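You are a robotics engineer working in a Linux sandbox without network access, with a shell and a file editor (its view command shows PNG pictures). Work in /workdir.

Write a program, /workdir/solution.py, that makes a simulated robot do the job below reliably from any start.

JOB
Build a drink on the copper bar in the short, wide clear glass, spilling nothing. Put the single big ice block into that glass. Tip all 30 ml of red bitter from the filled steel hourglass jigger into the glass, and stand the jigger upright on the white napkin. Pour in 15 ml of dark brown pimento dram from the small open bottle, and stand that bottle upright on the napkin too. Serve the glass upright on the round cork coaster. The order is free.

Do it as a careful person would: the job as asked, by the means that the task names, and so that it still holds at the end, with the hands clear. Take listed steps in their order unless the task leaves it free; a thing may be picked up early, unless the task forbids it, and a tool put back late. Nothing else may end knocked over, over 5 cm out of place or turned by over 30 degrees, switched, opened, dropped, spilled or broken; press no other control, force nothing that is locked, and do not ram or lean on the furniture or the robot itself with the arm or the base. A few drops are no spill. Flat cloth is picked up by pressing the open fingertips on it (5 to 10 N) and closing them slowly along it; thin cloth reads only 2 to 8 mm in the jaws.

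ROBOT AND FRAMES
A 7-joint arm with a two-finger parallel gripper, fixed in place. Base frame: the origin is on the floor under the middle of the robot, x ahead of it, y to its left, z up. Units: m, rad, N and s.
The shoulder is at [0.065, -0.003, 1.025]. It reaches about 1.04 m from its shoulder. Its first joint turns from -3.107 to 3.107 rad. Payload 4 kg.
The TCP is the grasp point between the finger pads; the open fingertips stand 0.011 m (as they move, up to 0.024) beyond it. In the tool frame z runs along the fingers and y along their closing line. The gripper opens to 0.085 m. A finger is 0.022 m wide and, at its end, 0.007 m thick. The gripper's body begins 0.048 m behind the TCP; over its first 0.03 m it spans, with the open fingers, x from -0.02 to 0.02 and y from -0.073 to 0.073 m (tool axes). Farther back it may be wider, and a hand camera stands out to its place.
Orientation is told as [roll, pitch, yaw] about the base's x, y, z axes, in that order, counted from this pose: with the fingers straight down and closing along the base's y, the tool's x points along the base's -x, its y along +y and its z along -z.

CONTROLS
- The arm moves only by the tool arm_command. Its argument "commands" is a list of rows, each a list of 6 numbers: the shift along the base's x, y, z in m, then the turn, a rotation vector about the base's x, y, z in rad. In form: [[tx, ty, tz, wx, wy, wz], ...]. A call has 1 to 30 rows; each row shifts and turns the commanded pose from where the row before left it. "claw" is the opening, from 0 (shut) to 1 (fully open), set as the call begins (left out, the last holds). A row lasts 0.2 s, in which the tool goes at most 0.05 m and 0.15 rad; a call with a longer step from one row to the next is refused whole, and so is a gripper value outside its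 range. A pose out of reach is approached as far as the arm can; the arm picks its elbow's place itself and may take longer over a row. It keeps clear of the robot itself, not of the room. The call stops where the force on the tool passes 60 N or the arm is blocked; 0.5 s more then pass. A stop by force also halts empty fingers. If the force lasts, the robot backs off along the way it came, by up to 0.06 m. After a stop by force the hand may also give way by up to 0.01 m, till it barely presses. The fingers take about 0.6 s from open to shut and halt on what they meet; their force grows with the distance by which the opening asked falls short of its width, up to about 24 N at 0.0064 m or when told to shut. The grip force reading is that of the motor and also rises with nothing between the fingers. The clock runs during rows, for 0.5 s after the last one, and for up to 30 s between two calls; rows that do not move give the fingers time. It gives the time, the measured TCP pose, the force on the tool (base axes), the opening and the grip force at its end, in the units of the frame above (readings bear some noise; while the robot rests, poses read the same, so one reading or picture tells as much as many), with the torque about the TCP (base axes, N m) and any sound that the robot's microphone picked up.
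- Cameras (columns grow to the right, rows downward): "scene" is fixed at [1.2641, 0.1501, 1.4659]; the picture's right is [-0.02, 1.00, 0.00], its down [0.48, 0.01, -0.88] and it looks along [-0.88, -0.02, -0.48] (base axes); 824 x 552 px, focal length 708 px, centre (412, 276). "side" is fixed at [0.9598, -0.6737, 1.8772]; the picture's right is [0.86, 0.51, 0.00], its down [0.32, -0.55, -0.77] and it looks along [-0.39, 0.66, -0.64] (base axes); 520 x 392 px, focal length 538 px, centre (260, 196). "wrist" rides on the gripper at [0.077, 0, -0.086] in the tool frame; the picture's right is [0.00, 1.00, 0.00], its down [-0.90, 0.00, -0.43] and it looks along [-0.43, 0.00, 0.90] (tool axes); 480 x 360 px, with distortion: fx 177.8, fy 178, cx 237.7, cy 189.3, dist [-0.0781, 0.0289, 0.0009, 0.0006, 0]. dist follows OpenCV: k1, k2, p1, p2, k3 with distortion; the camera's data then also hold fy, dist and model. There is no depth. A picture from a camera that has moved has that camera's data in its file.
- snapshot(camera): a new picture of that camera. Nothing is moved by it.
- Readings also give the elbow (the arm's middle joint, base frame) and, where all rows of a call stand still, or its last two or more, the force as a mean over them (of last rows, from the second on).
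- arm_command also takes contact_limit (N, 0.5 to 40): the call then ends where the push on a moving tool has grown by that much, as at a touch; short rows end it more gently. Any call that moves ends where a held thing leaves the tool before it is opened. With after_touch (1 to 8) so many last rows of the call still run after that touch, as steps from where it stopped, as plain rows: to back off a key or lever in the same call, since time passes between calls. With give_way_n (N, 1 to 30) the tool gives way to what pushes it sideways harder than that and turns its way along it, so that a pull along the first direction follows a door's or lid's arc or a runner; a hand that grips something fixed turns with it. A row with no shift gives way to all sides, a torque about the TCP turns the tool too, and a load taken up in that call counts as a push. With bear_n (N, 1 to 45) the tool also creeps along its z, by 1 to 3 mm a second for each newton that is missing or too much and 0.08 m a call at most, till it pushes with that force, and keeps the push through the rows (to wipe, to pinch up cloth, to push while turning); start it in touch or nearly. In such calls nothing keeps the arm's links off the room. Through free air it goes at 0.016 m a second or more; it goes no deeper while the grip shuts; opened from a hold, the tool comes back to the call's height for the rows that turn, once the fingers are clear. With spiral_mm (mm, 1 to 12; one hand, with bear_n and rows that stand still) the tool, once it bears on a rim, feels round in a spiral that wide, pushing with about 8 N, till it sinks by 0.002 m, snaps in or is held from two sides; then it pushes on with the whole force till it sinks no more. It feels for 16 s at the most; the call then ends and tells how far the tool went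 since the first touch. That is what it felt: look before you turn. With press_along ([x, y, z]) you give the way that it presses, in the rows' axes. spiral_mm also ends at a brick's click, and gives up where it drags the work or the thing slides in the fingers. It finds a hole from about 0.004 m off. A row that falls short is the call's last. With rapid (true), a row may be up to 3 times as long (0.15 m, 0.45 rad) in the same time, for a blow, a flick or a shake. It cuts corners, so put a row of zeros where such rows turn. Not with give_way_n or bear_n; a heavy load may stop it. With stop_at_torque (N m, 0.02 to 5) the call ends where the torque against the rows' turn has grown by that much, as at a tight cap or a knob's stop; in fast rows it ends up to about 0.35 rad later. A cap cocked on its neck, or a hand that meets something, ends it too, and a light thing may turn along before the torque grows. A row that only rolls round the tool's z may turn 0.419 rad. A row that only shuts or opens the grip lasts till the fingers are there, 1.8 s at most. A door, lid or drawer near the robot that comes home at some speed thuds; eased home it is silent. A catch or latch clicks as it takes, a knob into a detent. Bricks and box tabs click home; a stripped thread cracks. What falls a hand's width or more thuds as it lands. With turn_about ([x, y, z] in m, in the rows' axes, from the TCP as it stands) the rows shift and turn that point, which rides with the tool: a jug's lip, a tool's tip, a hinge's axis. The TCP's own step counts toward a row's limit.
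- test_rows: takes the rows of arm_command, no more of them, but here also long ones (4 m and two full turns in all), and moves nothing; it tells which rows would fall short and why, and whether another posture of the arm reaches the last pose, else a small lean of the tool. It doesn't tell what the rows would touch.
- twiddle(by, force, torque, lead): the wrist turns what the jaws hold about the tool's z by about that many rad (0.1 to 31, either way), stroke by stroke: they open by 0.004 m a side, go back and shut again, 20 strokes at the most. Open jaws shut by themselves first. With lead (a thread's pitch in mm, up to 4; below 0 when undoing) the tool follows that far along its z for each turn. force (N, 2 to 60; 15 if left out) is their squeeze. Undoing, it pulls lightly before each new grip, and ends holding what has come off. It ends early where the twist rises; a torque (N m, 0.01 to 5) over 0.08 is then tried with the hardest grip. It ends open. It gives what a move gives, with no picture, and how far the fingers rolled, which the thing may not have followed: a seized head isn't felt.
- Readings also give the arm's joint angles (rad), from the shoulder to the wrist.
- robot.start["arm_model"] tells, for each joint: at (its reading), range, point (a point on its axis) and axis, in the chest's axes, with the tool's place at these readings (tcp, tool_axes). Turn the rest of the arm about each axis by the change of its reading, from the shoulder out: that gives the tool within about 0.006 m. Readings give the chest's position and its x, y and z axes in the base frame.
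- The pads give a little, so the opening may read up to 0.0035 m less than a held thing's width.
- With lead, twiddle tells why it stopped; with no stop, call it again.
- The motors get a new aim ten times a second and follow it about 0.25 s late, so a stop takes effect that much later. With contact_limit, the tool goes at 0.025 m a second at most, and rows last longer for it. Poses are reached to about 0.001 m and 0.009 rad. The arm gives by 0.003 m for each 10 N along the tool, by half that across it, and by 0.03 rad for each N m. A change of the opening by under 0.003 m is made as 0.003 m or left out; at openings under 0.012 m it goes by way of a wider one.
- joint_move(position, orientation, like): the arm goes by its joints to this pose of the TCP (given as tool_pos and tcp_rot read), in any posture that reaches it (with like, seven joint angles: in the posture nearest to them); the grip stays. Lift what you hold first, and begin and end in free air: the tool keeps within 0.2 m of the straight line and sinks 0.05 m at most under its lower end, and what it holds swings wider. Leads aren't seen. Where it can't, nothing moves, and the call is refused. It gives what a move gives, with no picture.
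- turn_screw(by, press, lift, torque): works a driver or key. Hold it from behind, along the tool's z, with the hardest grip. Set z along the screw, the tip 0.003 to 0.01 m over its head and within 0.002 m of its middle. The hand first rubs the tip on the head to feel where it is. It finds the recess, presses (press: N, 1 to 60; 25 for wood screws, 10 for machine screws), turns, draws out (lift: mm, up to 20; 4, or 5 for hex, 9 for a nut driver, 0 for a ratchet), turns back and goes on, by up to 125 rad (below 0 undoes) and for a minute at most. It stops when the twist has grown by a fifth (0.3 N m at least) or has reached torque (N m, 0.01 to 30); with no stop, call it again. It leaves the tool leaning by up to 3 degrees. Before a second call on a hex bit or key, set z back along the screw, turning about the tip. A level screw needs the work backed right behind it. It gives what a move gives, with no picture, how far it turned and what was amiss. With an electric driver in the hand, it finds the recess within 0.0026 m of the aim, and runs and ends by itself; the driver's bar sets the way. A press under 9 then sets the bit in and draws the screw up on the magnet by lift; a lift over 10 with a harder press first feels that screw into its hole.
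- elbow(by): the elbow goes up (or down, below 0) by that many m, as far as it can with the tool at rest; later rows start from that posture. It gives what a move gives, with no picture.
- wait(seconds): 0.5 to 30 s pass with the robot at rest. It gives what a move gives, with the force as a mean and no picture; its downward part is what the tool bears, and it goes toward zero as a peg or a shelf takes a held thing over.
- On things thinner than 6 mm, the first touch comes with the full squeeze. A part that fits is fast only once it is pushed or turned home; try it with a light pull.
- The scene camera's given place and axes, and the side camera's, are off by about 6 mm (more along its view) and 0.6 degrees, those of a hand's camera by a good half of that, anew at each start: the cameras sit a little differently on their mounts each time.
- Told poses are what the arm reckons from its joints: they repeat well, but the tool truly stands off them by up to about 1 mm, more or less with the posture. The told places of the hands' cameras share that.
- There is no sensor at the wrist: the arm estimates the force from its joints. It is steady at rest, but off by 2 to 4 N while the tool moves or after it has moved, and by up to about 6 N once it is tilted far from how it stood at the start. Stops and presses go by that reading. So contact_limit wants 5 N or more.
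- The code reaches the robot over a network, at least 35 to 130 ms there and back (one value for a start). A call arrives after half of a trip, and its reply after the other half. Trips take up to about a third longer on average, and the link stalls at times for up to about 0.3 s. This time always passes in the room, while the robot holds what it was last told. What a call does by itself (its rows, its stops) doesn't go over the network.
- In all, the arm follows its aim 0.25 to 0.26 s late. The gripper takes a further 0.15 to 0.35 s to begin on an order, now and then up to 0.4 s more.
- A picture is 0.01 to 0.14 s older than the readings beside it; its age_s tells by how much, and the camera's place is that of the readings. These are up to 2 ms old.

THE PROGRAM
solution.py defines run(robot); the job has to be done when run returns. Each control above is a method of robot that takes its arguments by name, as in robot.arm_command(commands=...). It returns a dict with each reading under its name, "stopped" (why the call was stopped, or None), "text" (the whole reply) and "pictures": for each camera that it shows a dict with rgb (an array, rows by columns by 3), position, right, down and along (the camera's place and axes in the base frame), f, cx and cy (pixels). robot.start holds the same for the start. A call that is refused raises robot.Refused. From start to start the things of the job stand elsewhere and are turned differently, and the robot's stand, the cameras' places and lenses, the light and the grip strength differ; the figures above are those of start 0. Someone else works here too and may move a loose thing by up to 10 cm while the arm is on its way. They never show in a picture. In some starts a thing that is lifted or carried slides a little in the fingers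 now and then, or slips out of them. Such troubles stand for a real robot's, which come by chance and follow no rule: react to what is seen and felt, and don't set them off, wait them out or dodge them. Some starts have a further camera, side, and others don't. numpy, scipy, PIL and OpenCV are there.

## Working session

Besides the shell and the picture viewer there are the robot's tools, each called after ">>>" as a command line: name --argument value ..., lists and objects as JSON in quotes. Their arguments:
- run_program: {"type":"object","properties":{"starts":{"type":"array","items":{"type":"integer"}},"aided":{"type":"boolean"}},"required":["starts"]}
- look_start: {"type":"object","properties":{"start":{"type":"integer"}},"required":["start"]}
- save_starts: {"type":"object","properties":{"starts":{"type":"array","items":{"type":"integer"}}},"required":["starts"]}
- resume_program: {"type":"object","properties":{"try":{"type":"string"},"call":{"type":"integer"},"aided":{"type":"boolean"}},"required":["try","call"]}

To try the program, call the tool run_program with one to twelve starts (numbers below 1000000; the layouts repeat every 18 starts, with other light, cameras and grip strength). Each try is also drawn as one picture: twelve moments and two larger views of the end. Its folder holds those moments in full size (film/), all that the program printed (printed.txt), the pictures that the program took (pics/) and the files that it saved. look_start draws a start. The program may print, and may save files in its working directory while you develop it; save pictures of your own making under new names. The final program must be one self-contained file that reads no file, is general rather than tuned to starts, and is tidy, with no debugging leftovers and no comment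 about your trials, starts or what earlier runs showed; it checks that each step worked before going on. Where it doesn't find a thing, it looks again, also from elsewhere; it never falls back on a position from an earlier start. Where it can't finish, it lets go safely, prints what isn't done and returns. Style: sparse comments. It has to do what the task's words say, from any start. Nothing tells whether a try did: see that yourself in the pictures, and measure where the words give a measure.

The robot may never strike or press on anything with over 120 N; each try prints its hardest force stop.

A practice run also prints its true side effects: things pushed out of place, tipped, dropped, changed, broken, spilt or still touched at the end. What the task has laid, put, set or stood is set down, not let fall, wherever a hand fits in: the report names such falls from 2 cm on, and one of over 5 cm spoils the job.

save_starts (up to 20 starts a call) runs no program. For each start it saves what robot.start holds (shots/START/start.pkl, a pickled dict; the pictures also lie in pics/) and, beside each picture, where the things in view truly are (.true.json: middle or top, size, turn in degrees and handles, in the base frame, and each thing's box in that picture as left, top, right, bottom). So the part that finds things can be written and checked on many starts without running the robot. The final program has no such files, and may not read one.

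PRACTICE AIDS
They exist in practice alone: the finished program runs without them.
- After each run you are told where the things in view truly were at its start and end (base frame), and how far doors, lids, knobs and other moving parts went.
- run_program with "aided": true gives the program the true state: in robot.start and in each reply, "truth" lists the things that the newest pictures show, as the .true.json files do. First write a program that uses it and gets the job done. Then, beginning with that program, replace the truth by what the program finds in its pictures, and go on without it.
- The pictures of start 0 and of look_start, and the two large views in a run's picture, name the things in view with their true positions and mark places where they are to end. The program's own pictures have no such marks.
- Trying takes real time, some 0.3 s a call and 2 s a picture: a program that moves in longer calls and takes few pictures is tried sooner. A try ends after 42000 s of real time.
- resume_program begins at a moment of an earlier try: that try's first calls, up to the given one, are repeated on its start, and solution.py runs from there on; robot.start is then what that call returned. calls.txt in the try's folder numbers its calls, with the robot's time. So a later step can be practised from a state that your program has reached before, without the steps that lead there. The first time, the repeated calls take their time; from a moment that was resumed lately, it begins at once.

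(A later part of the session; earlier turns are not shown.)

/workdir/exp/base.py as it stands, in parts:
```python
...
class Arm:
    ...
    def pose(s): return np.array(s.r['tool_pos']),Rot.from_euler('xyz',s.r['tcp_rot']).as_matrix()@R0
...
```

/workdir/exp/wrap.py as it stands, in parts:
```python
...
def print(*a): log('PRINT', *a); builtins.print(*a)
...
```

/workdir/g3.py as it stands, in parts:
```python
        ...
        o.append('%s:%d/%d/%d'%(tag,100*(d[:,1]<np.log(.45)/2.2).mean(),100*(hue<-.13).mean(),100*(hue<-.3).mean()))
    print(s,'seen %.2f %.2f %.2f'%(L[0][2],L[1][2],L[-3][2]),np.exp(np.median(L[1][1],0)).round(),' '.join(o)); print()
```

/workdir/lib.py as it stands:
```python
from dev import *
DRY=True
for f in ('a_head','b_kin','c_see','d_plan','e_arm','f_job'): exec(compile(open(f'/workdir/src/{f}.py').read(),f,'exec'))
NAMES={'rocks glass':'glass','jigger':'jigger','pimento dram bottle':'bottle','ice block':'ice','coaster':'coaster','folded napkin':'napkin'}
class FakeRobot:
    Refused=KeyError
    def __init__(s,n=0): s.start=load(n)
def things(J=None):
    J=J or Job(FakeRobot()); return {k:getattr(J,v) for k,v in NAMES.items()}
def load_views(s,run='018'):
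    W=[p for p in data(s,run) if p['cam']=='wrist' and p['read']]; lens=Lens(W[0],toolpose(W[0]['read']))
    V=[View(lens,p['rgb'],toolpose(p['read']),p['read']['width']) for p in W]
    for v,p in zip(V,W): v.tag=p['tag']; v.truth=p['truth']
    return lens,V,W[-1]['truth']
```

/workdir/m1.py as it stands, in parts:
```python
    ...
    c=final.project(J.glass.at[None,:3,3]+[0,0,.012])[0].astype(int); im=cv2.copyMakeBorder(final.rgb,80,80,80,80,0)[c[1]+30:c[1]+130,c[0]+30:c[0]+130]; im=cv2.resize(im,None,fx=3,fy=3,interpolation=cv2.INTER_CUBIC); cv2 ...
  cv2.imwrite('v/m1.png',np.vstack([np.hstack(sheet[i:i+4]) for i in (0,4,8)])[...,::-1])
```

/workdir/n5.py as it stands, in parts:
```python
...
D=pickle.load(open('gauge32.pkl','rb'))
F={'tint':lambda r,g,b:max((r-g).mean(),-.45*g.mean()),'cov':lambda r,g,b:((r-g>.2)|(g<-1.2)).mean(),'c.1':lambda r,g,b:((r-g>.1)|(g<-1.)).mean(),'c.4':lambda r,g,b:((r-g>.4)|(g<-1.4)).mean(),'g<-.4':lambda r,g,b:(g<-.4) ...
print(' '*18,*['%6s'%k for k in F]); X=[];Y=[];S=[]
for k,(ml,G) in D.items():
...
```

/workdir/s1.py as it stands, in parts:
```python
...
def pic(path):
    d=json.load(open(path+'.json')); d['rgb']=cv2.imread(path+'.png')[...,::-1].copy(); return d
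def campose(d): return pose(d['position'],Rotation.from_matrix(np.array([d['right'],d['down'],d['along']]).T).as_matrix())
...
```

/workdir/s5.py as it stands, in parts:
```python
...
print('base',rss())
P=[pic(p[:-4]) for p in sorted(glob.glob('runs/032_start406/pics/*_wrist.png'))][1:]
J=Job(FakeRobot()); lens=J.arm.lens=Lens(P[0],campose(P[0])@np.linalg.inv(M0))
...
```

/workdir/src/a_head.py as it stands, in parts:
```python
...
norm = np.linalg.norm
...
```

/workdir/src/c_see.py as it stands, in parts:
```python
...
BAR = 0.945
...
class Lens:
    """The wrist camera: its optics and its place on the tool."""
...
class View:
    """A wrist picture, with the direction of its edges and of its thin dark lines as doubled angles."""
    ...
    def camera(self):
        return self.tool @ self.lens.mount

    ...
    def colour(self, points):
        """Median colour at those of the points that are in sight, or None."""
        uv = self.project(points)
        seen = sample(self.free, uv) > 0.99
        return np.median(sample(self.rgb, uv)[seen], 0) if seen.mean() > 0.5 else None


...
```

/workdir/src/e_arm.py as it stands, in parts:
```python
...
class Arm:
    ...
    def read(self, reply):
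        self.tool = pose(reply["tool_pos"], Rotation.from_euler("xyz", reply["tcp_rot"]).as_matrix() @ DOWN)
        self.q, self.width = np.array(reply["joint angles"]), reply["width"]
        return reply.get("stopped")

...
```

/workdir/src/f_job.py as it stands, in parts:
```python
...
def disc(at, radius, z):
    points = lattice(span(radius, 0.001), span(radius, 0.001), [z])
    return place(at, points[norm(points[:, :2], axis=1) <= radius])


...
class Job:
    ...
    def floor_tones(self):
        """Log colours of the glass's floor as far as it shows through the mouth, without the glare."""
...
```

View /workdir/v/n4.png

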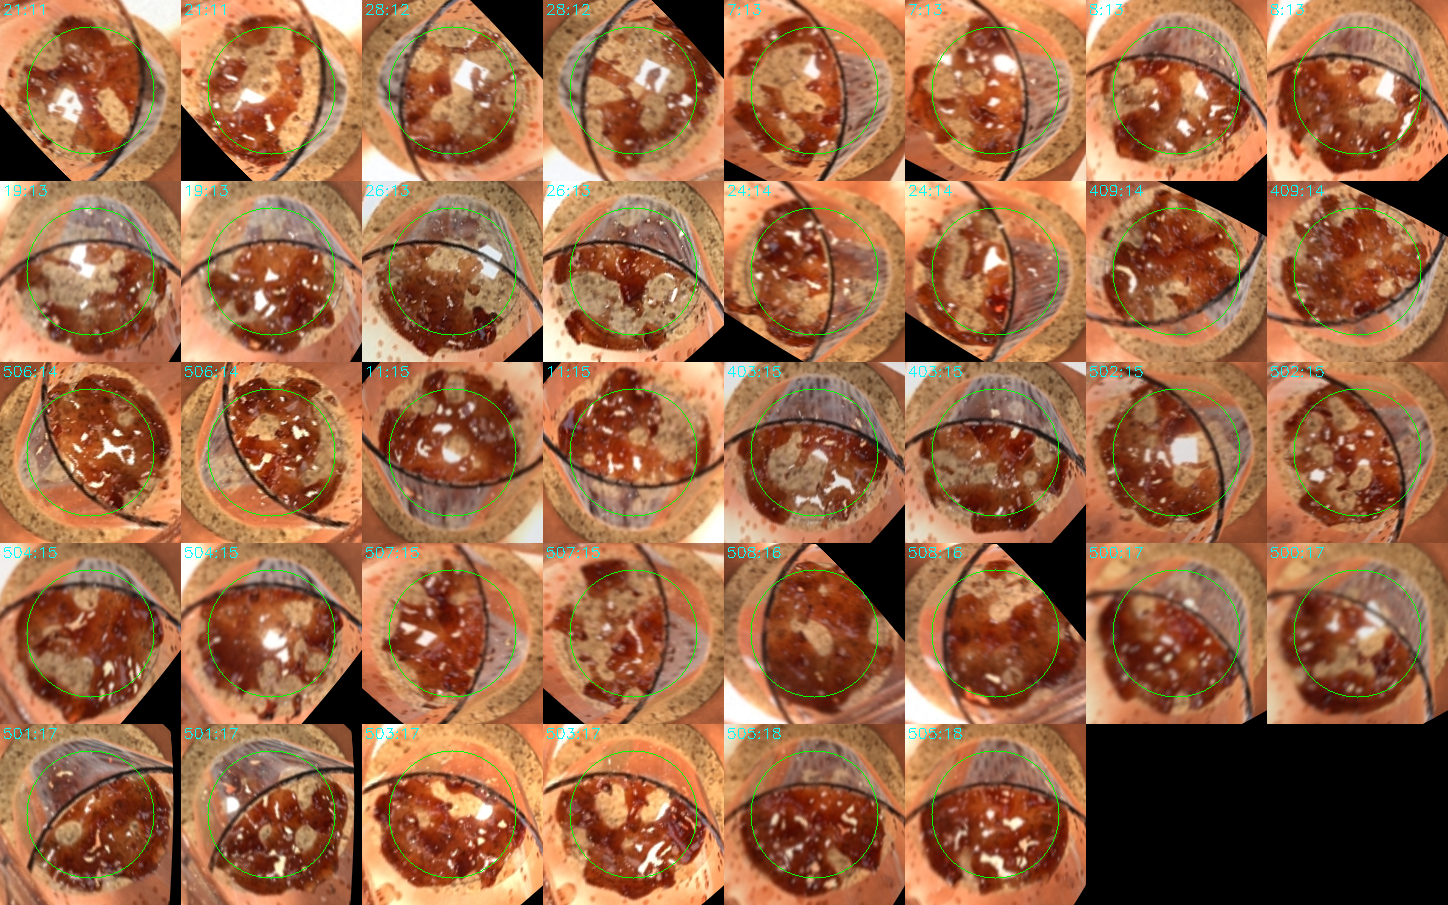

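```bash
cd /workdir && cat > n6.py <<'E'
import cv2,numpy as np
src=open('n5.py').read(); exec(src[:src.index("print(' '*18")])
im=cv2.imread('v/m1.png')[...,::-1]
print(' '*16,*['%6s'%k for k in F])
m=np.zeros((300,300),np.uint8); cv2.fillPoly(m,[np.array([(5,40),(70,35),(150,50),(240,130),(262,200),(230,225),(150,205),(60,150),(5,100)])],1)
for i in range(1,12):
    if i==9: continue
    t=im[i//4*300:i//4*300+300,i%4*300:i%4*300+300]; cork=np.log(np.median(t[272:298,2:22].reshape(-1,3),0)+4.); c=t[m>0]; c=np.log(c[c.min(1)<200]+4.)-cork
    print(400+i,np.exp(cork).astype(int),*['%6.2f'%f(*c.T) for f in F.values()])
from s1 import *
def fl(p,xy,z,r):
    P=pic(p); lens=Lens(P,campose(P)@np.linalg.inv(M0)); v=View(lens,P['rgb'],campose(P)@np.linalg.inv(M0),.085); return v
v=fl('runs/030_start406/pics/318_wrist',0,0,0); J=Job(FakeRobot()); J.glass.at=pose([.56,.009,BAR+.006]); J.look=lambda:v; t=J.floor_tones()
V=[fl(p[:-4],0,0,0) for p in sorted(glob.glob('runs/032_start406/pics/*_wrist.png'))[1:]]; V.sort(key=lambda u:norm(u.camera[:3,3]-v.camera[:3,3]))
for u in V[:3]:
    cork=np.log(u.colour(disc(J.glass.at,.03,0))+4.); print('top',np.exp(cork).astype(int),*['%6.2f'%f(*(t-cork).T) for f in F.values()])
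cv2.imwrite('v/n6.png',np.hstack([v.rgb,V[0].rgb])[...,::-1])
for k,(ml,G) in D.items(): c=np.median(G[0][0],0); print(k[1],ml,np.exp(c).astype(int),'%.2f %.2f'%(c[0]-c[1],c[0]-c[2]),end=' | ')
E
python n6.py
```

```text
                   tint    cov    c.1    c.4  g<-.4  b<-.5     -r     -g     -b    r-g    r-b rg/p90 clip.4    p90
401 [178 130  83]   0.46   0.84   0.89   0.64   0.79   0.74   0.30   0.76   0.98   0.46   0.68   0.61   0.82   0.76
402 [173 126  82]   0.51   0.77   0.83   0.63   0.75   0.69   0.31   0.82   1.00   0.51   0.69   0.55   0.77   0.94
403 [131  85  60]   0.28   0.61   0.70   0.37   0.54   0.54   0.09   0.37   0.49   0.28   0.40   0.42   0.61   0.66
404 [198 141  83]   0.36   0.71   0.79   0.48   0.63   0.59   0.18   0.54   0.64   0.36   0.47   0.52   0.70   0.70
405 [145 106  71]   0.42   0.78   0.86   0.55   0.55   0.59   0.01   0.44   0.65   0.42   0.64   0.53   0.77   0.80
406 [146 106  68]   0.55   0.90   0.93   0.73   0.84   0.81   0.24   0.80   1.12   0.55   0.87   0.61   0.88   0.90
407 [155 113  71]   0.38   0.63   0.70   0.47   0.57   0.56   0.12   0.50   0.70   0.38   0.58   0.46   0.64   0.83
408 [187 138  92]   0.41   0.73   0.84   0.50   0.69   0.62   0.23   0.64   0.78   0.41   0.56   0.51   0.73   0.82
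410 [164 118  74]   0.35   0.64   0.72   0.47   0.56   0.54   0.12   0.47   0.61   0.35   0.49   0.47   0.64   0.75
411 [176 124  78]   0.46   0.84   0.91   0.61   0.72   0.72   0.20   0.66   0.95   0.46   0.75   0.58   0.82   0.80
top [202 152  95]   0.44   0.05   0.91   0.00   0.96   0.95   0.84   0.97   0.89   0.13   0.05   0.72   0.74   0.18
top [217 163 103]   0.47   0.13   0.94   0.00   0.96   0.95   0.91   1.04   0.97   0.13   0.06   0.72   0.79   0.18
top [206 152  98]   0.44   0.05   0.90   0.00   0.96   0.95   0.86   0.98   0.91   0.12   0.05   0.71   0.74   0.18
21 11 [238 177 119] 0.29 0.68 | 28 12 [202 154 106] 0.28 0.64 | 7 13 [206 149  97] 0.32 0.76 | 8 13 [187 137  94] 0.31 0.69 | 19 13 [175 142 106] 0.21 0.50 | 26 13 [176 144 104] 0.21 0.52 | 24 14 [184 135  90] 0.32 0.72 | 409 14 [205 158 115] 0.26 0.58 | 506 14 [186 141  94] 0.28 0.68 | 11 15 [183 136  93] 0.30 0.68 | 403 15 [175 138 103] 0.24 0.54 | 502 15 [180 131  90] 0.31 0.69 | 504 15 [181 138 101] 0.26 0.58 | 507 15 [192 141  97] 0.31 0.68 | 508 16 [198 145 104] 0.30 0.63 | 500 17 [180 137  94] 0.27 0.65 | 501 17 [170 136  98] 0.22 0.55 | 503 17 [230 170 114] 0.31 0.71 | 505 18 [192 139  93] 0.32 0.73 | 
```

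View /workdir/v/n6.png

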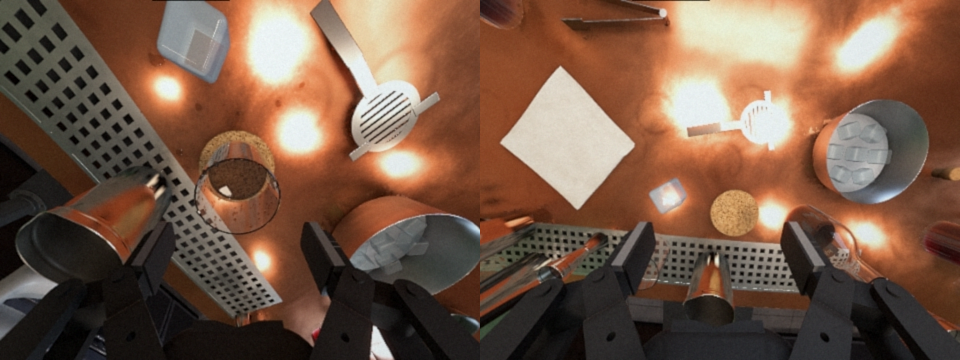

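```bash
cd /workdir && ls -la --time-style=full-iso runs/030_start406 runs/030_start406/pics runs/030_start406/film | cut -c24-120; head -3 runs/030_start406/calls.txt; sed -n '276,295p' runs/030_start406/calls.txt; grep -E "covered" runs/022_start13/log.txt | awk '{printf "%s@%s ", $5,$NF}' | cut -c1-1500; python - <<'E'
import cv2,numpy as np
a=cv2.imread('runs/030_start406/pics/318_wrist.png')[110:250,170:310]; a=cv2.resize(a,None,fx=4,fy=4,interpolation=cv2.INTER_CUBIC)
b=cv2.imread('runs/030_start406/pics/312_scene.png'); b=cv2.resize(b[230:510,230:730],None,fx=2,fy=2,interpolation=cv2.INTER_CUBIC)
cv2.imwrite('v/n7.png',np.hstack([a,b]))
E
```

```text
ent    4096 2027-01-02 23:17:03.358034797 +0000 .
ent    4096 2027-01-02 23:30:45.622555739 +0000 ..
ent    6447 1970-01-01 00:00:00.000000000 +0000 calls.txt
ent    4096 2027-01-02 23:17:03.350034798 +0000 film
ent 1494224 1970-01-01 00:00:00.000000000 +0000 film.png
ent    4096 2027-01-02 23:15:34.446280033 +0000 pics
ent     107 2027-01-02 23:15:17.222503075 +0000 printed.txt
ent   76336 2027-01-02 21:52:01.921885524 +0000 solution.py



t   4096 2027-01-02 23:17:03.350034798 +0000 .
t   4096 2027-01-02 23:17:03.358034797 +0000 ..
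t 293418 1970-01-01 00:00:00.000000000 +0000 00_0s.png
t 267717 1970-01-01 00:00:00.000000000 +0000 01_19s.png
t 264655 1970-01-01 00:00:00.000000000 +0000 02_36s.png
t 268843 1970-01-01 00:00:00.000000000 +0000 03_56s.png
t 266305 1970-01-01 00:00:00.000000000 +0000 04_76s.png
t 268931 1970-01-01 00:00:00.000000000 +0000 05_93s.png
t 271361 1970-01-01 00:00:00.000000000 +0000 06_124s.png
t 275050 1970-01-01 00:00:00.000000000 +0000 07_179s.png
t 271567 1970-01-01 00:00:00.000000000 +0000 08_220s.png
t 274959 1970-01-01 00:00:00.000000000 +0000 09_258s.png
t 280689 1970-01-01 00:00:00.000000000 +0000 10_305s.png
t 306442 1970-01-01 00:00:00.000000000 +0000 11_333s.png



t   4096 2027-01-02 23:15:34.446280033 +0000 .
t   4096 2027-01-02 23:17:03.358034797 +0000 ..
t    277 1970-01-01 00:00:00.000000000 +0000 310_wrist.json
t 252278 1970-01-01 00:00:00.000000000 +0000 310_wrist.png
t    275 1970-01-01 00:00:00.000000000 +0000 311_wrist.json
t 251051 1970-01-01 00:00:00.000000000 +0000 311_wrist.png
t    197 1970-01-01 00:00:00.000000000 +0000 312_scene.json
t 708051 1970-01-01 00:00:00.000000000 +0000 312_scene.png
t    277 1970-01-01 00:00:00.000000000 +0000 318_wrist.json
t 275967 1970-01-01 00:00:00.000000000 +0000 318_wrist.png
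t    277 1970-01-01 00:00:00.000000000 +0000 326_wrist.json
t 240892 1970-01-01 00:00:00.000000000 +0000 326_wrist.png
1 8.7 s joint_move
2 9.5 s arm_command
3 9.5 s snapshot
276 306.9 s arm_command
277 308.7 s arm_command
278 308.8 s snapshot
279 308.9 s snapshot
280 308.9 s snapshot
281 309.7 s arm_command
282 315.6 s joint_move
283 316.4 s arm_command
284 317.5 s arm_command
285 319.1 s arm_command
286 319.2 s snapshot
287 321.0 s arm_command
288 322.6 s arm_command
289 325.7 s arm_command
290 328.7 s arm_command
291 329.5 s arm_command
292 332.9 s arm_command
293 333.0 s snapshot
0.01@76.0 0.13@78.8 0.03@78.8 0.03@78.8 0.01@78.8 0.08@78.8 0.07@79.2 0.01@79.2 0.10@79.2 0.01@79.2 0.01@79.2 0.04@79.6 0.09@79.6 0.04@79.6 0.01@79.6 0.09@79.6 0.06@80.0 0.14@80.0 0.03@80.0 0.02@80.0 0.05@80.0 0.01@80.4 0.12@80.4 0.06@80.4 0.02@80.4 0.01@80.4 0.09@80.8 0.13@80.8 0.00@80.8 0.01@80.8 0.05@80.8 0.05@81.2 0.11@81.2 0.01@81.2 0.03@81.2 0.06@81.2 0.06@81.6 0.00@81.6 0.11@81.6 0.01@81.6 0.02@81.6 0.00@82.0 0.15@82.0 0.02@82.0 0.01@82.0 0.07@82.0 0.13@82.4 0.02@82.4 0.01@82.4 0.10@82.4 0.20@82.4 0.13@82.8 0.11@82.8 0.01@82.8 0.09@82.8 0.01@82.8 0.00@83.2 0.08@83.2 0.07@83.2 0.00@83.2 0.16@83.2 0.11@83.6 0.06@83.6 0.00@83.6 0.22@83.6 0.00@83.6 0.06@84.0 0.09@84.0 0.10@84.0 0.03@84.0 0.00@84.0 0.09@84.4 0.01@84.4 0.06@84.4 0.11@84.4 0.02@84.4 0.09@84.8 0.16@84.8 0.00@84.8 0.19@84.8 0.06@84.8 0.00@85.2 0.05@85.2 0.00@85.2 0.00@85.2 0.05@85.2 0.04@85.6 0.00@85.6 0.00@85.6 0.15@85.6 0.19@85.6 0.02@86.0 0.09@86.0 0.00@86.0 0.16@86.0 0.12@86.0 0.00@86.4 0.07@86.4 0.00@86.4 0.00@86.4 0.17@86.4 0.05@86.8 0.25@86.8 0.00@86.8 0.04@86.8 0.23@86.8 0.00@87.2 0.00@87.2 0.11@87.2 0.14@87.2 0.11@87.2 0.02@87.6 0.06@87.6 0.02@87.6 0.11@87.6 0.27@87.6 0.30@88.0 0.28@88.0 0.35@88.0 0.35@88.0 0.35@88.0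 0.48@88.4 0.13@88.4 0.06@88.4 0.20@88.4 0.08@88.4 0.21@88.8 0.26@88.8 0.17@88.8 0.31@88.8 0.12@88.8 0.20@89.2 0.39@89.2 0.69@89.2 0.76@68.0 0.79@68.0 0.81@68.0 
```

View /workdir/v/n7.png

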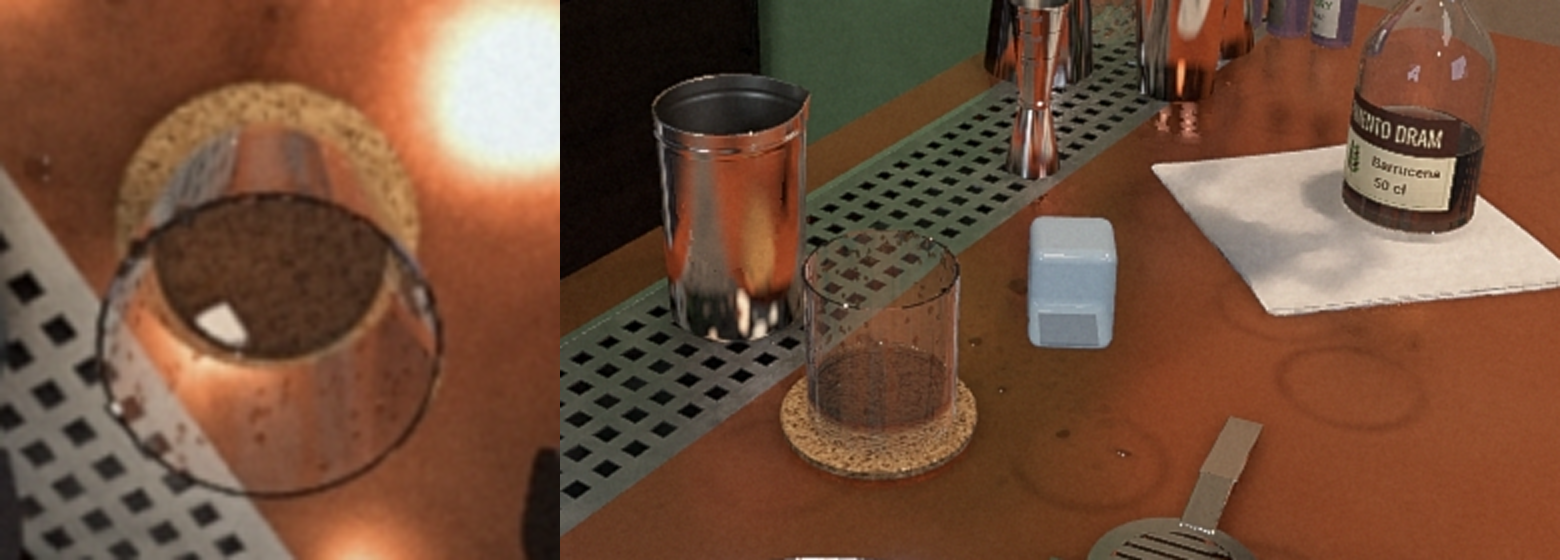

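```bash
cd /workdir && for s in 507 403; do grep -E "took|NOD|INSPECT|release|DUMP|END|at 76.0|glass grip" runs/032_start$s/log.txt | awk '{printf "%s %s %s %s %s | ", $1,$2,$3,$4,$5}'; echo; echo; done; grep -E "took|release|DUMP|END|at 76.0|bitter|at 68" runs/022_start0/log.txt | awk '{printf "%s %s %s %s %s | ", $1,$2,$3,$4,$5}'; echo; grep -E "covered" runs/032_start501/log.txt | tail -18 | head -7;  grep -E "covered" runs/032_start508/log.txt | tail -8; grep -B12 -A8 "not where" runs/032_start508/log.txt | cut -c1-170
```

```text
[123 203.3 683] took glass | [127 212.6 713] release glass | [142 259.5 827] took bottle | [167 279.6 916] covered 0.00 | [244 312.9 4775] INSPECT 0.089 | [244 312.9 4775] NOD 6 | [255 323.9 5822] INSPECT 0.116 | [255 323.9 5822] NOD 7 | [266 335.0 6841] INSPECT 0.115 | [266 335.0 6841] NOD 8 | [277 346.3 7775] INSPECT 0.143 | [277 346.3 7775] NOD 9 | [288 357.9 8641] INSPECT 0.163 | [288 357.9 8641] NOD 7 | [299 369.6 9518] INSPECT 0.135 | [299 369.6 9518] NOD 9 | [310 381.3 10390] INSPECT 0.180 | [310 381.3 10390] NOD 8 | [321 392.8 11165] INSPECT 0.207 | [321 392.8 11165] NOD 7 | [332 404.1 11652] INSPECT 0.257 | [332 404.1 11652] NOD 6 | [351 418.5 12002] INSPECT 0.309 | [351 418.5 12002] NOD 5 | [372 433.6 12334] INSPECT 0.350 | [372 433.6 12334] NOD 5 | [393 448.7 12640] INSPECT 0.369 | [440 489.1 13257] release bottle | [444 495.4 13343] DUMP  | [451 510.9 13548] glass grip | [456 520.5 13614] END  | 

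[129 205.5 702] took glass | [133 213.3 730] release glass | [148 255.2 837] took bottle | [167 269.8 898] covered 0.00 | [234 300.9 5349] INSPECT 0.219 | [234 300.9 5349] NOD 4 | [245 311.5 6352] INSPECT 0.265 | [245 311.5 6352] NOD 4 | [266 326.1 7528] INSPECT 0.341 | [266 326.1 7528] NOD 3 | [287 340.6 8593] INSPECT 0.374 | [338 385.9 10651] release bottle | [342 392.1 10917] DUMP  | [349 406.4 11436] glass grip | [354 416.2 11555] END  | 

[126 178.1 274] took glass | [130 185.7 286] release glass | [145 215.9 325] took bottle | [166 232.4 358] covered 0.03 | [213 255.1 2602] covered 0.53 | [215 256.0 2653] covered 0.50 | [217 256.9 2696] covered 0.49 | [262 297.5 4799] release bottle | [279 335.0 6718] took jigger | [285 340.6 7150] bitter 0.6976744186046512 | [293 355.3 8088] bitter 0.22619047619047616 | [300 368.8 8773] release jigger | [315 392.1 9932] took ice | [320 402.5 10128] release ice | [369 447.8 10306] DUMP  | [382 470.7 10577] END  | 
[206 281.3 3012] covered 0.02 tint 0.05 at 89.6
[208 282.2 3144] covered 0.02 tint 0.04 at 89.9
[210 283.0 3292] covered 0.01 tint 0.03 at 90.3
[212 283.8 3462] covered 0.02 tint 0.03 at 90.6
[214 284.7 3648] covered 0.56 tint 0.27 at 91.0
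[217 287.6 4153] covered 0.60 tint 0.30 at 68.0
[219 288.4 4220] covered 0.73 tint 0.41 at 68.0
[254 342.0 3983] covered 0.02 tint 0.04 at 91.7
[256 342.9 4146] covered 0.01 tint 0.05 at 92.0
[258 343.8 4303] covered 0.16 tint 0.09 at 92.4
[260 344.6 4486] covered 0.71 tint 0.33 at 92.4
[263 347.5 4932] covered 0.87 tint 0.49 at 68.0
[265 348.4 4994] covered 0.77 tint 0.42 at 68.0
[267 349.2 5049] covered 0.77 tint 0.43 at 68.0
[269 350.1 5100] covered 0.75 tint 0.42 at 68.0
[72 81.8 310] REFUSED joint_move it found no way there; nothing moved [-0.86 -0.19 -0.35  1.58 -0.12  1.31  0.13] [-1.22  0.4  -1.03  0.96 -0.52  1.75  1.24]
[73 81.8 310] REFUSED joint_move it found no way there; nothing moved [-0.8  -0.19 -0.3   1.58 -0.1   1.31  0.11] [-1.22  0.4  -1.03  0.96 -0.52  1.75  1.24]
[112 159.6 568] seek gla [-0.5 -0. ] 36 ['0.24*1.00', '0.22*0.50', '0.19*0.51']
[112 159.6 572] seek bot [-1.3  1.6] 36 ['0.38*1.00', '0.19*1.00', '0.17*1.00']
[112 159.6 575] seek jig [-1.1 -1.3] 36 ['0.58*1.00', '0.38*0.77', '0.35*0.50']
[112 159.6 580] seek ice [-1.4  0.1] 36 ['0.58*1.00', '0.29*1.00', '0.22*1.00']
[112 159.6 580] survey coa [-0.2  0.3] nap [-1.4 -1.1] gla [-0.5 -0. ] bot [-1.3  1.6] jig [-1.1 -1.3] ice [-1.4  0.1] 21
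[112 159.6 597] PLAN glass 0.61 [0.19, 0.03, 0.03, 0.0, 0.19] [ 0.501  0.348  0.057  0.994 -0.02   1.8   -0.207] 16.7s
[116 197.8 670] confirm glass 0.40 seen 1.00 [-0.5 -0. ] -> [-0.6  0.3]  z 0.237
[118 199.4 674] confirm glass 0.49 seen 1.00 [-0.6  0.3] -> [-1.1  0.6]  z 0.183
[119 201.1 677] TRUTH moved rocks glass [0.462, 0.204, 0.986] -> [0.445, 0.179, 0.986] tilt 0 last seen 199.4 tcp [0.462 0.204 1.128]
[120 201.1 678] confirm glass 0.09 seen 1.00 [15.9 25.6] -> [15.9 25.6]  z 0.110
[120 201.1 678] PRINT At the glass on the coaster: the glass is not where it was.
[137 217.1 722] seek gla [-0.2  0.1] 5 ['0.36*1.00', '0.11*1.00', '0.09*1.00']
[137 217.1 734] PLAN glass 0.55 [0.19, 0.0, 0.0, 0.0, 0.19] [ 0.48   0.278  0.071  1.094 -0.02   1.77  -0.292] 11.5s
[141 229.2 763] confirm glass 0.57 seen 1.00 [-0.2  0.1] -> [-0.  -0.1]  z 0.237
[143 230.7 767] confirm glass 0.49 seen 1.00 [-0.  -0.1] -> [-0.2  0.3]  z 0.183
[145 232.4 773] confirm glass 0.43 seen 0.95 [-0.2  0.3] -> [-0.5 -0.4]  z 0.110
[148 238.9 792] took glass 0.0756
[150 241.8 803] confirm coaster 0.56 seen 1.00 [-0.2  0.3] -> [-0.2  0.3] held z 0.101
[152 246.0 817] STOP stopped in row 11: touch [] [0.5712, 0.0722, 1.0108] [1.2, -0.4, 0.2] 0.0756
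```

```bash
cd /workdir && cat > sim2.py <<'E'
# rough model of the top-up, fitted by eye to the logged nods
import numpy as np
rng=np.random.default_rng(0); SC=((0,.1,.2,1),(0,7,11,27.5))
def trial(base,EN,most,reset,nmin,up=.25):
    ml=np.clip(rng.normal(9.7,2.8),3,None); h=rng.uniform(.12,.85); gain=rng.normal(1,.07); secs=0; n=0; longer=0
    def inspect():
        nonlocal secs
        T=np.interp(ml,*SC[::-1])*gain; T+=rng.normal(0,.015); s=[]
        while len(s)<nmin or len(s)<9 and abs(np.mean(s)-EN)<.12/np.sqrt(len(s)): s.append(T+rng.normal(0,.047))
        secs+=.85*len(s); return np.mean(s)
    T=inspect()
    while T<EN and n<60:
        r=max(1,round(np.interp(T,(.05,.32),base))+longer); a=1.1*max(0,h+rng.normal(0,.2))**1.5*(r+.5); ml+=a; h-=a/25; n+=1; secs+=6.5+.2*r
        b,T=T,inspect(); longer+=int(T<b+.04)-int(T>b+.12)
        if longer>most: h+=up; longer=reset
    return ml,n,secs
for cfg in [((7,3),.36,3,2,4),((7,3),.335,3,2,4),((7,3),.335,3,2,3),((6,2),.335,3,2,3),((6,2),.335,2,1,3),((6,2),.335,2,0,3),((6,2),.335,1,0,3),((5,2),.335,2,1,3),((5,1),.335,2,1,3),((5,1),.335,2,0,3),((5,1),.345,2,0,3),((6,1),.34,2,0,3),((6,1),.34,1,0,3,.15),((6,2),.34,0,0,3,.1)]:
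    R=np.array([trial(*cfg) for _ in range(3000)]); m=R[:,0]
    print(cfg,'mean %.1f sd %.2f >18 %.1f%% <12 %.1f%% >20 %.1f%% |>2| %.0f%% nods %.1f secs %.0f p95 %.0f'%(m.mean(),m.std(),100*(m>18).mean(),100*(m<12).mean(),100*(m>20).mean(),100*(abs(m-15)>2).mean(),R[:,1].mean(),R[:,2].mean(),np.percentile(R[:,2],95)))
E
python sim2.py
```

```text
((7, 3), 0.36, 3, 2, 4) mean 15.4 sd 1.16 >18 2.5% <12 0.0% >20 0.3% |>2| 9% nods 3.8 secs 51 p95 117
((7, 3), 0.335, 3, 2, 4) mean 14.9 sd 1.19 >18 1.8% <12 0.0% >20 0.1% |>2| 8% nods 3.2 secs 44 p95 103
((7, 3), 0.335, 3, 2, 3) mean 14.9 sd 1.24 >18 2.4% <12 0.0% >20 0.3% |>2| 8% nods 3.4 secs 43 p95 103
((6, 2), 0.335, 3, 2, 3) mean 14.7 sd 1.06 >18 0.9% <12 0.0% >20 0.0% |>2| 5% nods 3.8 secs 48 p95 105
((6, 2), 0.335, 2, 1, 3) mean 14.7 sd 1.02 >18 0.7% <12 0.0% >20 0.0% |>2| 5% nods 3.6 secs 45 p95 99
((6, 2), 0.335, 2, 0, 3) mean 14.6 sd 1.00 >18 0.5% <12 0.0% >20 0.0% |>2| 5% nods 3.7 secs 47 p95 105
((6, 2), 0.335, 1, 0, 3) mean 14.7 sd 1.02 >18 0.7% <12 0.0% >20 0.0% |>2| 5% nods 3.4 secs 43 p95 91
((5, 2), 0.335, 2, 1, 3) mean 14.7 sd 1.02 >18 0.4% <12 0.0% >20 0.0% |>2| 5% nods 3.9 secs 48 p95 99
((5, 1), 0.335, 2, 1, 3) mean 14.5 sd 0.96 >18 0.3% <12 0.0% >20 0.0% |>2| 4% nods 4.1 secs 51 p95 104
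((5, 1), 0.335, 2, 0, 3) mean 14.5 sd 0.91 >18 0.3% <12 0.0% >20 0.0% |>2| 4% nods 4.3 secs 53 p95 116
((5, 1), 0.345, 2, 0, 3) mean 14.6 sd 0.90 >18 0.2% <12 0.0% >20 0.0% |>2| 3% nods 4.7 secs 57 p95 122
((6, 1), 0.34, 2, 0, 3) mean 14.6 sd 0.93 >18 0.4% <12 0.0% >20 0.1% |>2| 3% nods 4.2 secs 53 p95 116
((6, 1), 0.34, 1, 0, 3, 0.15) mean 14.5 sd 0.91 >18 0.4% <12 0.0% >20 0.0% |>2| 3% nods 4.4 secs 54 p95 119
((6, 2), 0.34, 0, 0, 3, 0.1) mean 14.7 sd 0.95 >18 0.3% <12 0.0% >20 0.1% |>2| 4% nods 3.6 secs 45 p95 97
```

```bash
cd /workdir && python - <<'E'
s=open('sim2.py').read(); s=s[:s.index('for cfg')].replace('(.05,.32)','(.05,.25)').replace('-int(T>b+.12)','')
for model in ('1.1*max(0,h+rng.normal(0,.2))**1.5*(r+.5)','(lambda x:1.9*x**1.2*max(0,r+2.5-2.2/x**.7))(max(1e-3,h+rng.normal(0,.2)))'):
  exec(s.replace('1.1*max(0,h+rng.normal(0,.2))**1.5*(r+.5)',model))
  for cfg in [((7,4),.36,3,2,4),((6,3),.335,0,0,3,.1),((6,3),.335,0,0,3,.15),((5,3),.335,0,0,3,.12),((5,2),.335,0,0,3,.12),((6,2),.335,0,0,3,.12),((6,2),.34,0,0,3,.15),((5,2),.34,0,0,3,.15)]:
    R=np.array([trial(*cfg) for _ in range(3000)]); m=R[:,0]
    print(cfg,'mean %.1f sd %.2f >18 %.1f%% <12 %.1f%% >20 %.1f%% |>2| %.0f%% nods %.1f secs %.0f p95 %.0f'%(m.mean(),m.std(),100*(m>18).mean(),100*(m<12).mean(),100*(m>20).mean(),100*(abs(m-15)>2).mean(),R[:,1].mean(),R[:,2].mean(),np.percentile(R[:,2],95)))
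  print()
E
```

```text
((7, 4), 0.36, 3, 2, 4) mean 15.5 sd 1.30 >18 4.7% <12 0.0% >20 0.5% |>2| 13% nods 3.7 secs 49 p95 114
((6, 3), 0.335, 0, 0, 3, 0.1) mean 14.8 sd 1.04 >18 0.6% <12 0.0% >20 0.0% |>2| 5% nods 3.4 secs 42 p95 90
((6, 3), 0.335, 0, 0, 3, 0.15) mean 14.9 sd 1.09 >18 1.0% <12 0.0% >20 0.0% |>2| 6% nods 3.1 secs 39 p95 81
((5, 3), 0.335, 0, 0, 3, 0.12) mean 14.8 sd 1.07 >18 0.9% <12 0.0% >20 0.0% |>2| 5% nods 3.4 secs 42 p95 86
((5, 2), 0.335, 0, 0, 3, 0.12) mean 14.6 sd 0.93 >18 0.2% <12 0.0% >20 0.0% |>2| 4% nods 3.7 secs 46 p95 92
((6, 2), 0.335, 0, 0, 3, 0.12) mean 14.6 sd 0.94 >18 0.4% <12 0.0% >20 0.1% |>2| 3% nods 3.6 secs 45 p95 90
((6, 2), 0.34, 0, 0, 3, 0.15) mean 14.7 sd 0.96 >18 0.4% <12 0.0% >20 0.0% |>2| 4% nods 3.6 secs 44 p95 86
((5, 2), 0.34, 0, 0, 3, 0.15) mean 14.7 sd 0.96 >18 0.4% <12 0.0% >20 0.0% |>2| 3% nods 3.6 secs 44 p95 86

((7, 4), 0.36, 3, 2, 4) mean 16.6 sd 2.13 >18 22.4% <12 0.0% >20 7.3% |>2| 35% nods 2.9 secs 39 p95 99
((6, 3), 0.335, 0, 0, 3, 0.1) mean 15.5 sd 1.73 >18 9.4% <12 0.0% >20 2.4% |>2| 19% nods 2.9 secs 36 p95 88
((6, 3), 0.335, 0, 0, 3, 0.15) mean 15.7 sd 1.76 >18 10.2% <12 0.0% >20 2.3% |>2| 21% nods 2.6 secs 33 p95 73
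((5, 3), 0.335, 0, 0, 3, 0.12) mean 15.4 sd 1.61 >18 7.1% <12 0.0% >20 1.5% |>2| 17% nods 2.9 secs 36 p95 84
((5, 2), 0.335, 0, 0, 3, 0.12) mean 15.1 sd 1.32 >18 3.1% <12 0.0% >20 0.4% |>2| 10% nods 3.4 secs 41 p95 91
((6, 2), 0.335, 0, 0, 3, 0.12) mean 15.2 sd 1.46 >18 4.7% <12 0.0% >20 0.6% |>2| 13% nods 3.2 secs 39 p95 90
((6, 2), 0.34, 0, 0, 3, 0.15) mean 15.4 sd 1.44 >18 5.4% <12 0.0% >20 0.7% |>2| 14% nods 3.1 secs 38 p95 84
((5, 2), 0.34, 0, 0, 3, 0.15) mean 15.2 sd 1.37 >18 4.4% <12 0.0% >20 0.3% |>2| 13% nods 3.3 secs 40 p95 86
```

```bash
cd /workdir && python - <<'E'
s=open('sim2.py').read(); s=s[:s.index('for cfg')].replace('(.05,.32)','(.05,.25)').replace('+longer)',')').replace('longer+=int(T<b+.04)-int(T>b+.12)','longer=(longer+1)*(T<b+.04)').replace('if longer>most: h+=up; longer=reset','h+=up*min(longer,most)')
for h0 in ('.12,.85','-2,0'):
 for model in ('1.1*max(0,h+rng.normal(0,.2))**1.5*(r+.5)','(lambda x:1.9*x**1.2*max(0,r+2.5-2.2/x**.7))(max(1e-3,h+rng.normal(0,.2)))'):
  exec(s.replace('1.1*max(0,h+rng.normal(0,.2))**1.5*(r+.5)',model).replace('.12,.85',h0))
  for cfg in [((5,2),.34,1,0,3,.12),((5,2),.34,3,0,3,.08),((5,2),.34,4,0,3,.07),((5,2),.34,5,0,3,.08)]:
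    R=np.array([trial(*cfg) for _ in range(2500)]); m=R[:,0]
    print(cfg,'mean %.1f sd %.2f >18 %.1f%% <12 %.1f%% >20 %.1f%% |>2| %.0f%% nods %.1f secs %.0f p95 %.0f'%(m.mean(),m.std(),100*(m>18).mean(),100*(m<12).mean(),100*(m>20).mean(),100*(abs(m-15)>2).mean(),R[:,1].mean(),R[:,2].mean(),np.percentile(R[:,2],95)))
  print()
E
```

```text
((5, 2), 0.34, 1, 0, 3, 0.12) mean 14.7 sd 0.92 >18 0.2% <12 0.0% >20 0.0% |>2| 3% nods 3.9 secs 48 p95 94
((5, 2), 0.34, 3, 0, 3, 0.08) mean 14.7 sd 0.97 >18 0.4% <12 0.0% >20 0.1% |>2| 4% nods 3.9 secs 48 p95 95
((5, 2), 0.34, 4, 0, 3, 0.07) mean 14.7 sd 0.97 >18 0.5% <12 0.0% >20 0.0% |>2| 5% nods 4.0 secs 49 p95 98
((5, 2), 0.34, 5, 0, 3, 0.08) mean 14.7 sd 0.95 >18 0.4% <12 0.0% >20 0.0% |>2| 4% nods 4.0 secs 49 p95 96

((5, 2), 0.34, 1, 0, 3, 0.12) mean 15.2 sd 1.34 >18 3.2% <12 0.0% >20 0.3% |>2| 12% nods 3.5 secs 42 p95 93
((5, 2), 0.34, 3, 0, 3, 0.08) mean 15.2 sd 1.43 >18 4.3% <12 0.0% >20 0.8% |>2| 12% nods 3.6 secs 43 p95 95
((5, 2), 0.34, 4, 0, 3, 0.07) mean 15.2 sd 1.41 >18 4.1% <12 0.0% >20 0.6% |>2| 12% nods 3.8 secs 45 p95 99
((5, 2), 0.34, 5, 0, 3, 0.08) mean 15.2 sd 1.41 >18 4.5% <12 0.0% >20 0.6% |>2| 13% nods 3.6 secs 43 p95 95

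((5, 2), 0.34, 1, 0, 3, 0.12) mean 14.5 sd 0.91 >18 0.3% <12 0.0% >20 0.0% |>2| 5% nods 16.5 secs 174 p95 290
((5, 2), 0.34, 3, 0, 3, 0.08) mean 14.6 sd 0.95 >18 0.2% <12 0.0% >20 0.0% |>2| 4% nods 13.0 secs 138 p95 235
((5, 2), 0.34, 4, 0, 3, 0.07) mean 14.6 sd 0.96 >18 0.4% <12 0.0% >20 0.1% |>2| 4% nods 13.1 secs 140 p95 240
((5, 2), 0.34, 5, 0, 3, 0.08) mean 14.7 sd 1.02 >18 0.6% <12 0.0% >20 0.1% |>2| 5% nods 11.7 secs 125 p95 218

((5, 2), 0.34, 1, 0, 3, 0.12) mean 14.9 sd 1.23 >18 2.2% <12 0.0% >20 0.0% |>2| 8% nods 16.6 secs 174 p95 292
((5, 2), 0.34, 3, 0, 3, 0.08) mean 15.1 sd 1.39 >18 3.8% <12 0.0% >20 0.4% |>2| 12% nods 12.6 secs 134 p95 230
((5, 2), 0.34, 4, 0, 3, 0.07) mean 15.1 sd 1.40 >18 3.9% <12 0.0% >20 0.6% |>2| 12% nods 12.6 secs 133 p95 238
((5, 2), 0.34, 5, 0, 3, 0.08) mean 15.3 sd 1.58 >18 6.8% <12 0.0% >20 1.4% |>2| 15% nods 11.2 secs 118 p95 215
```

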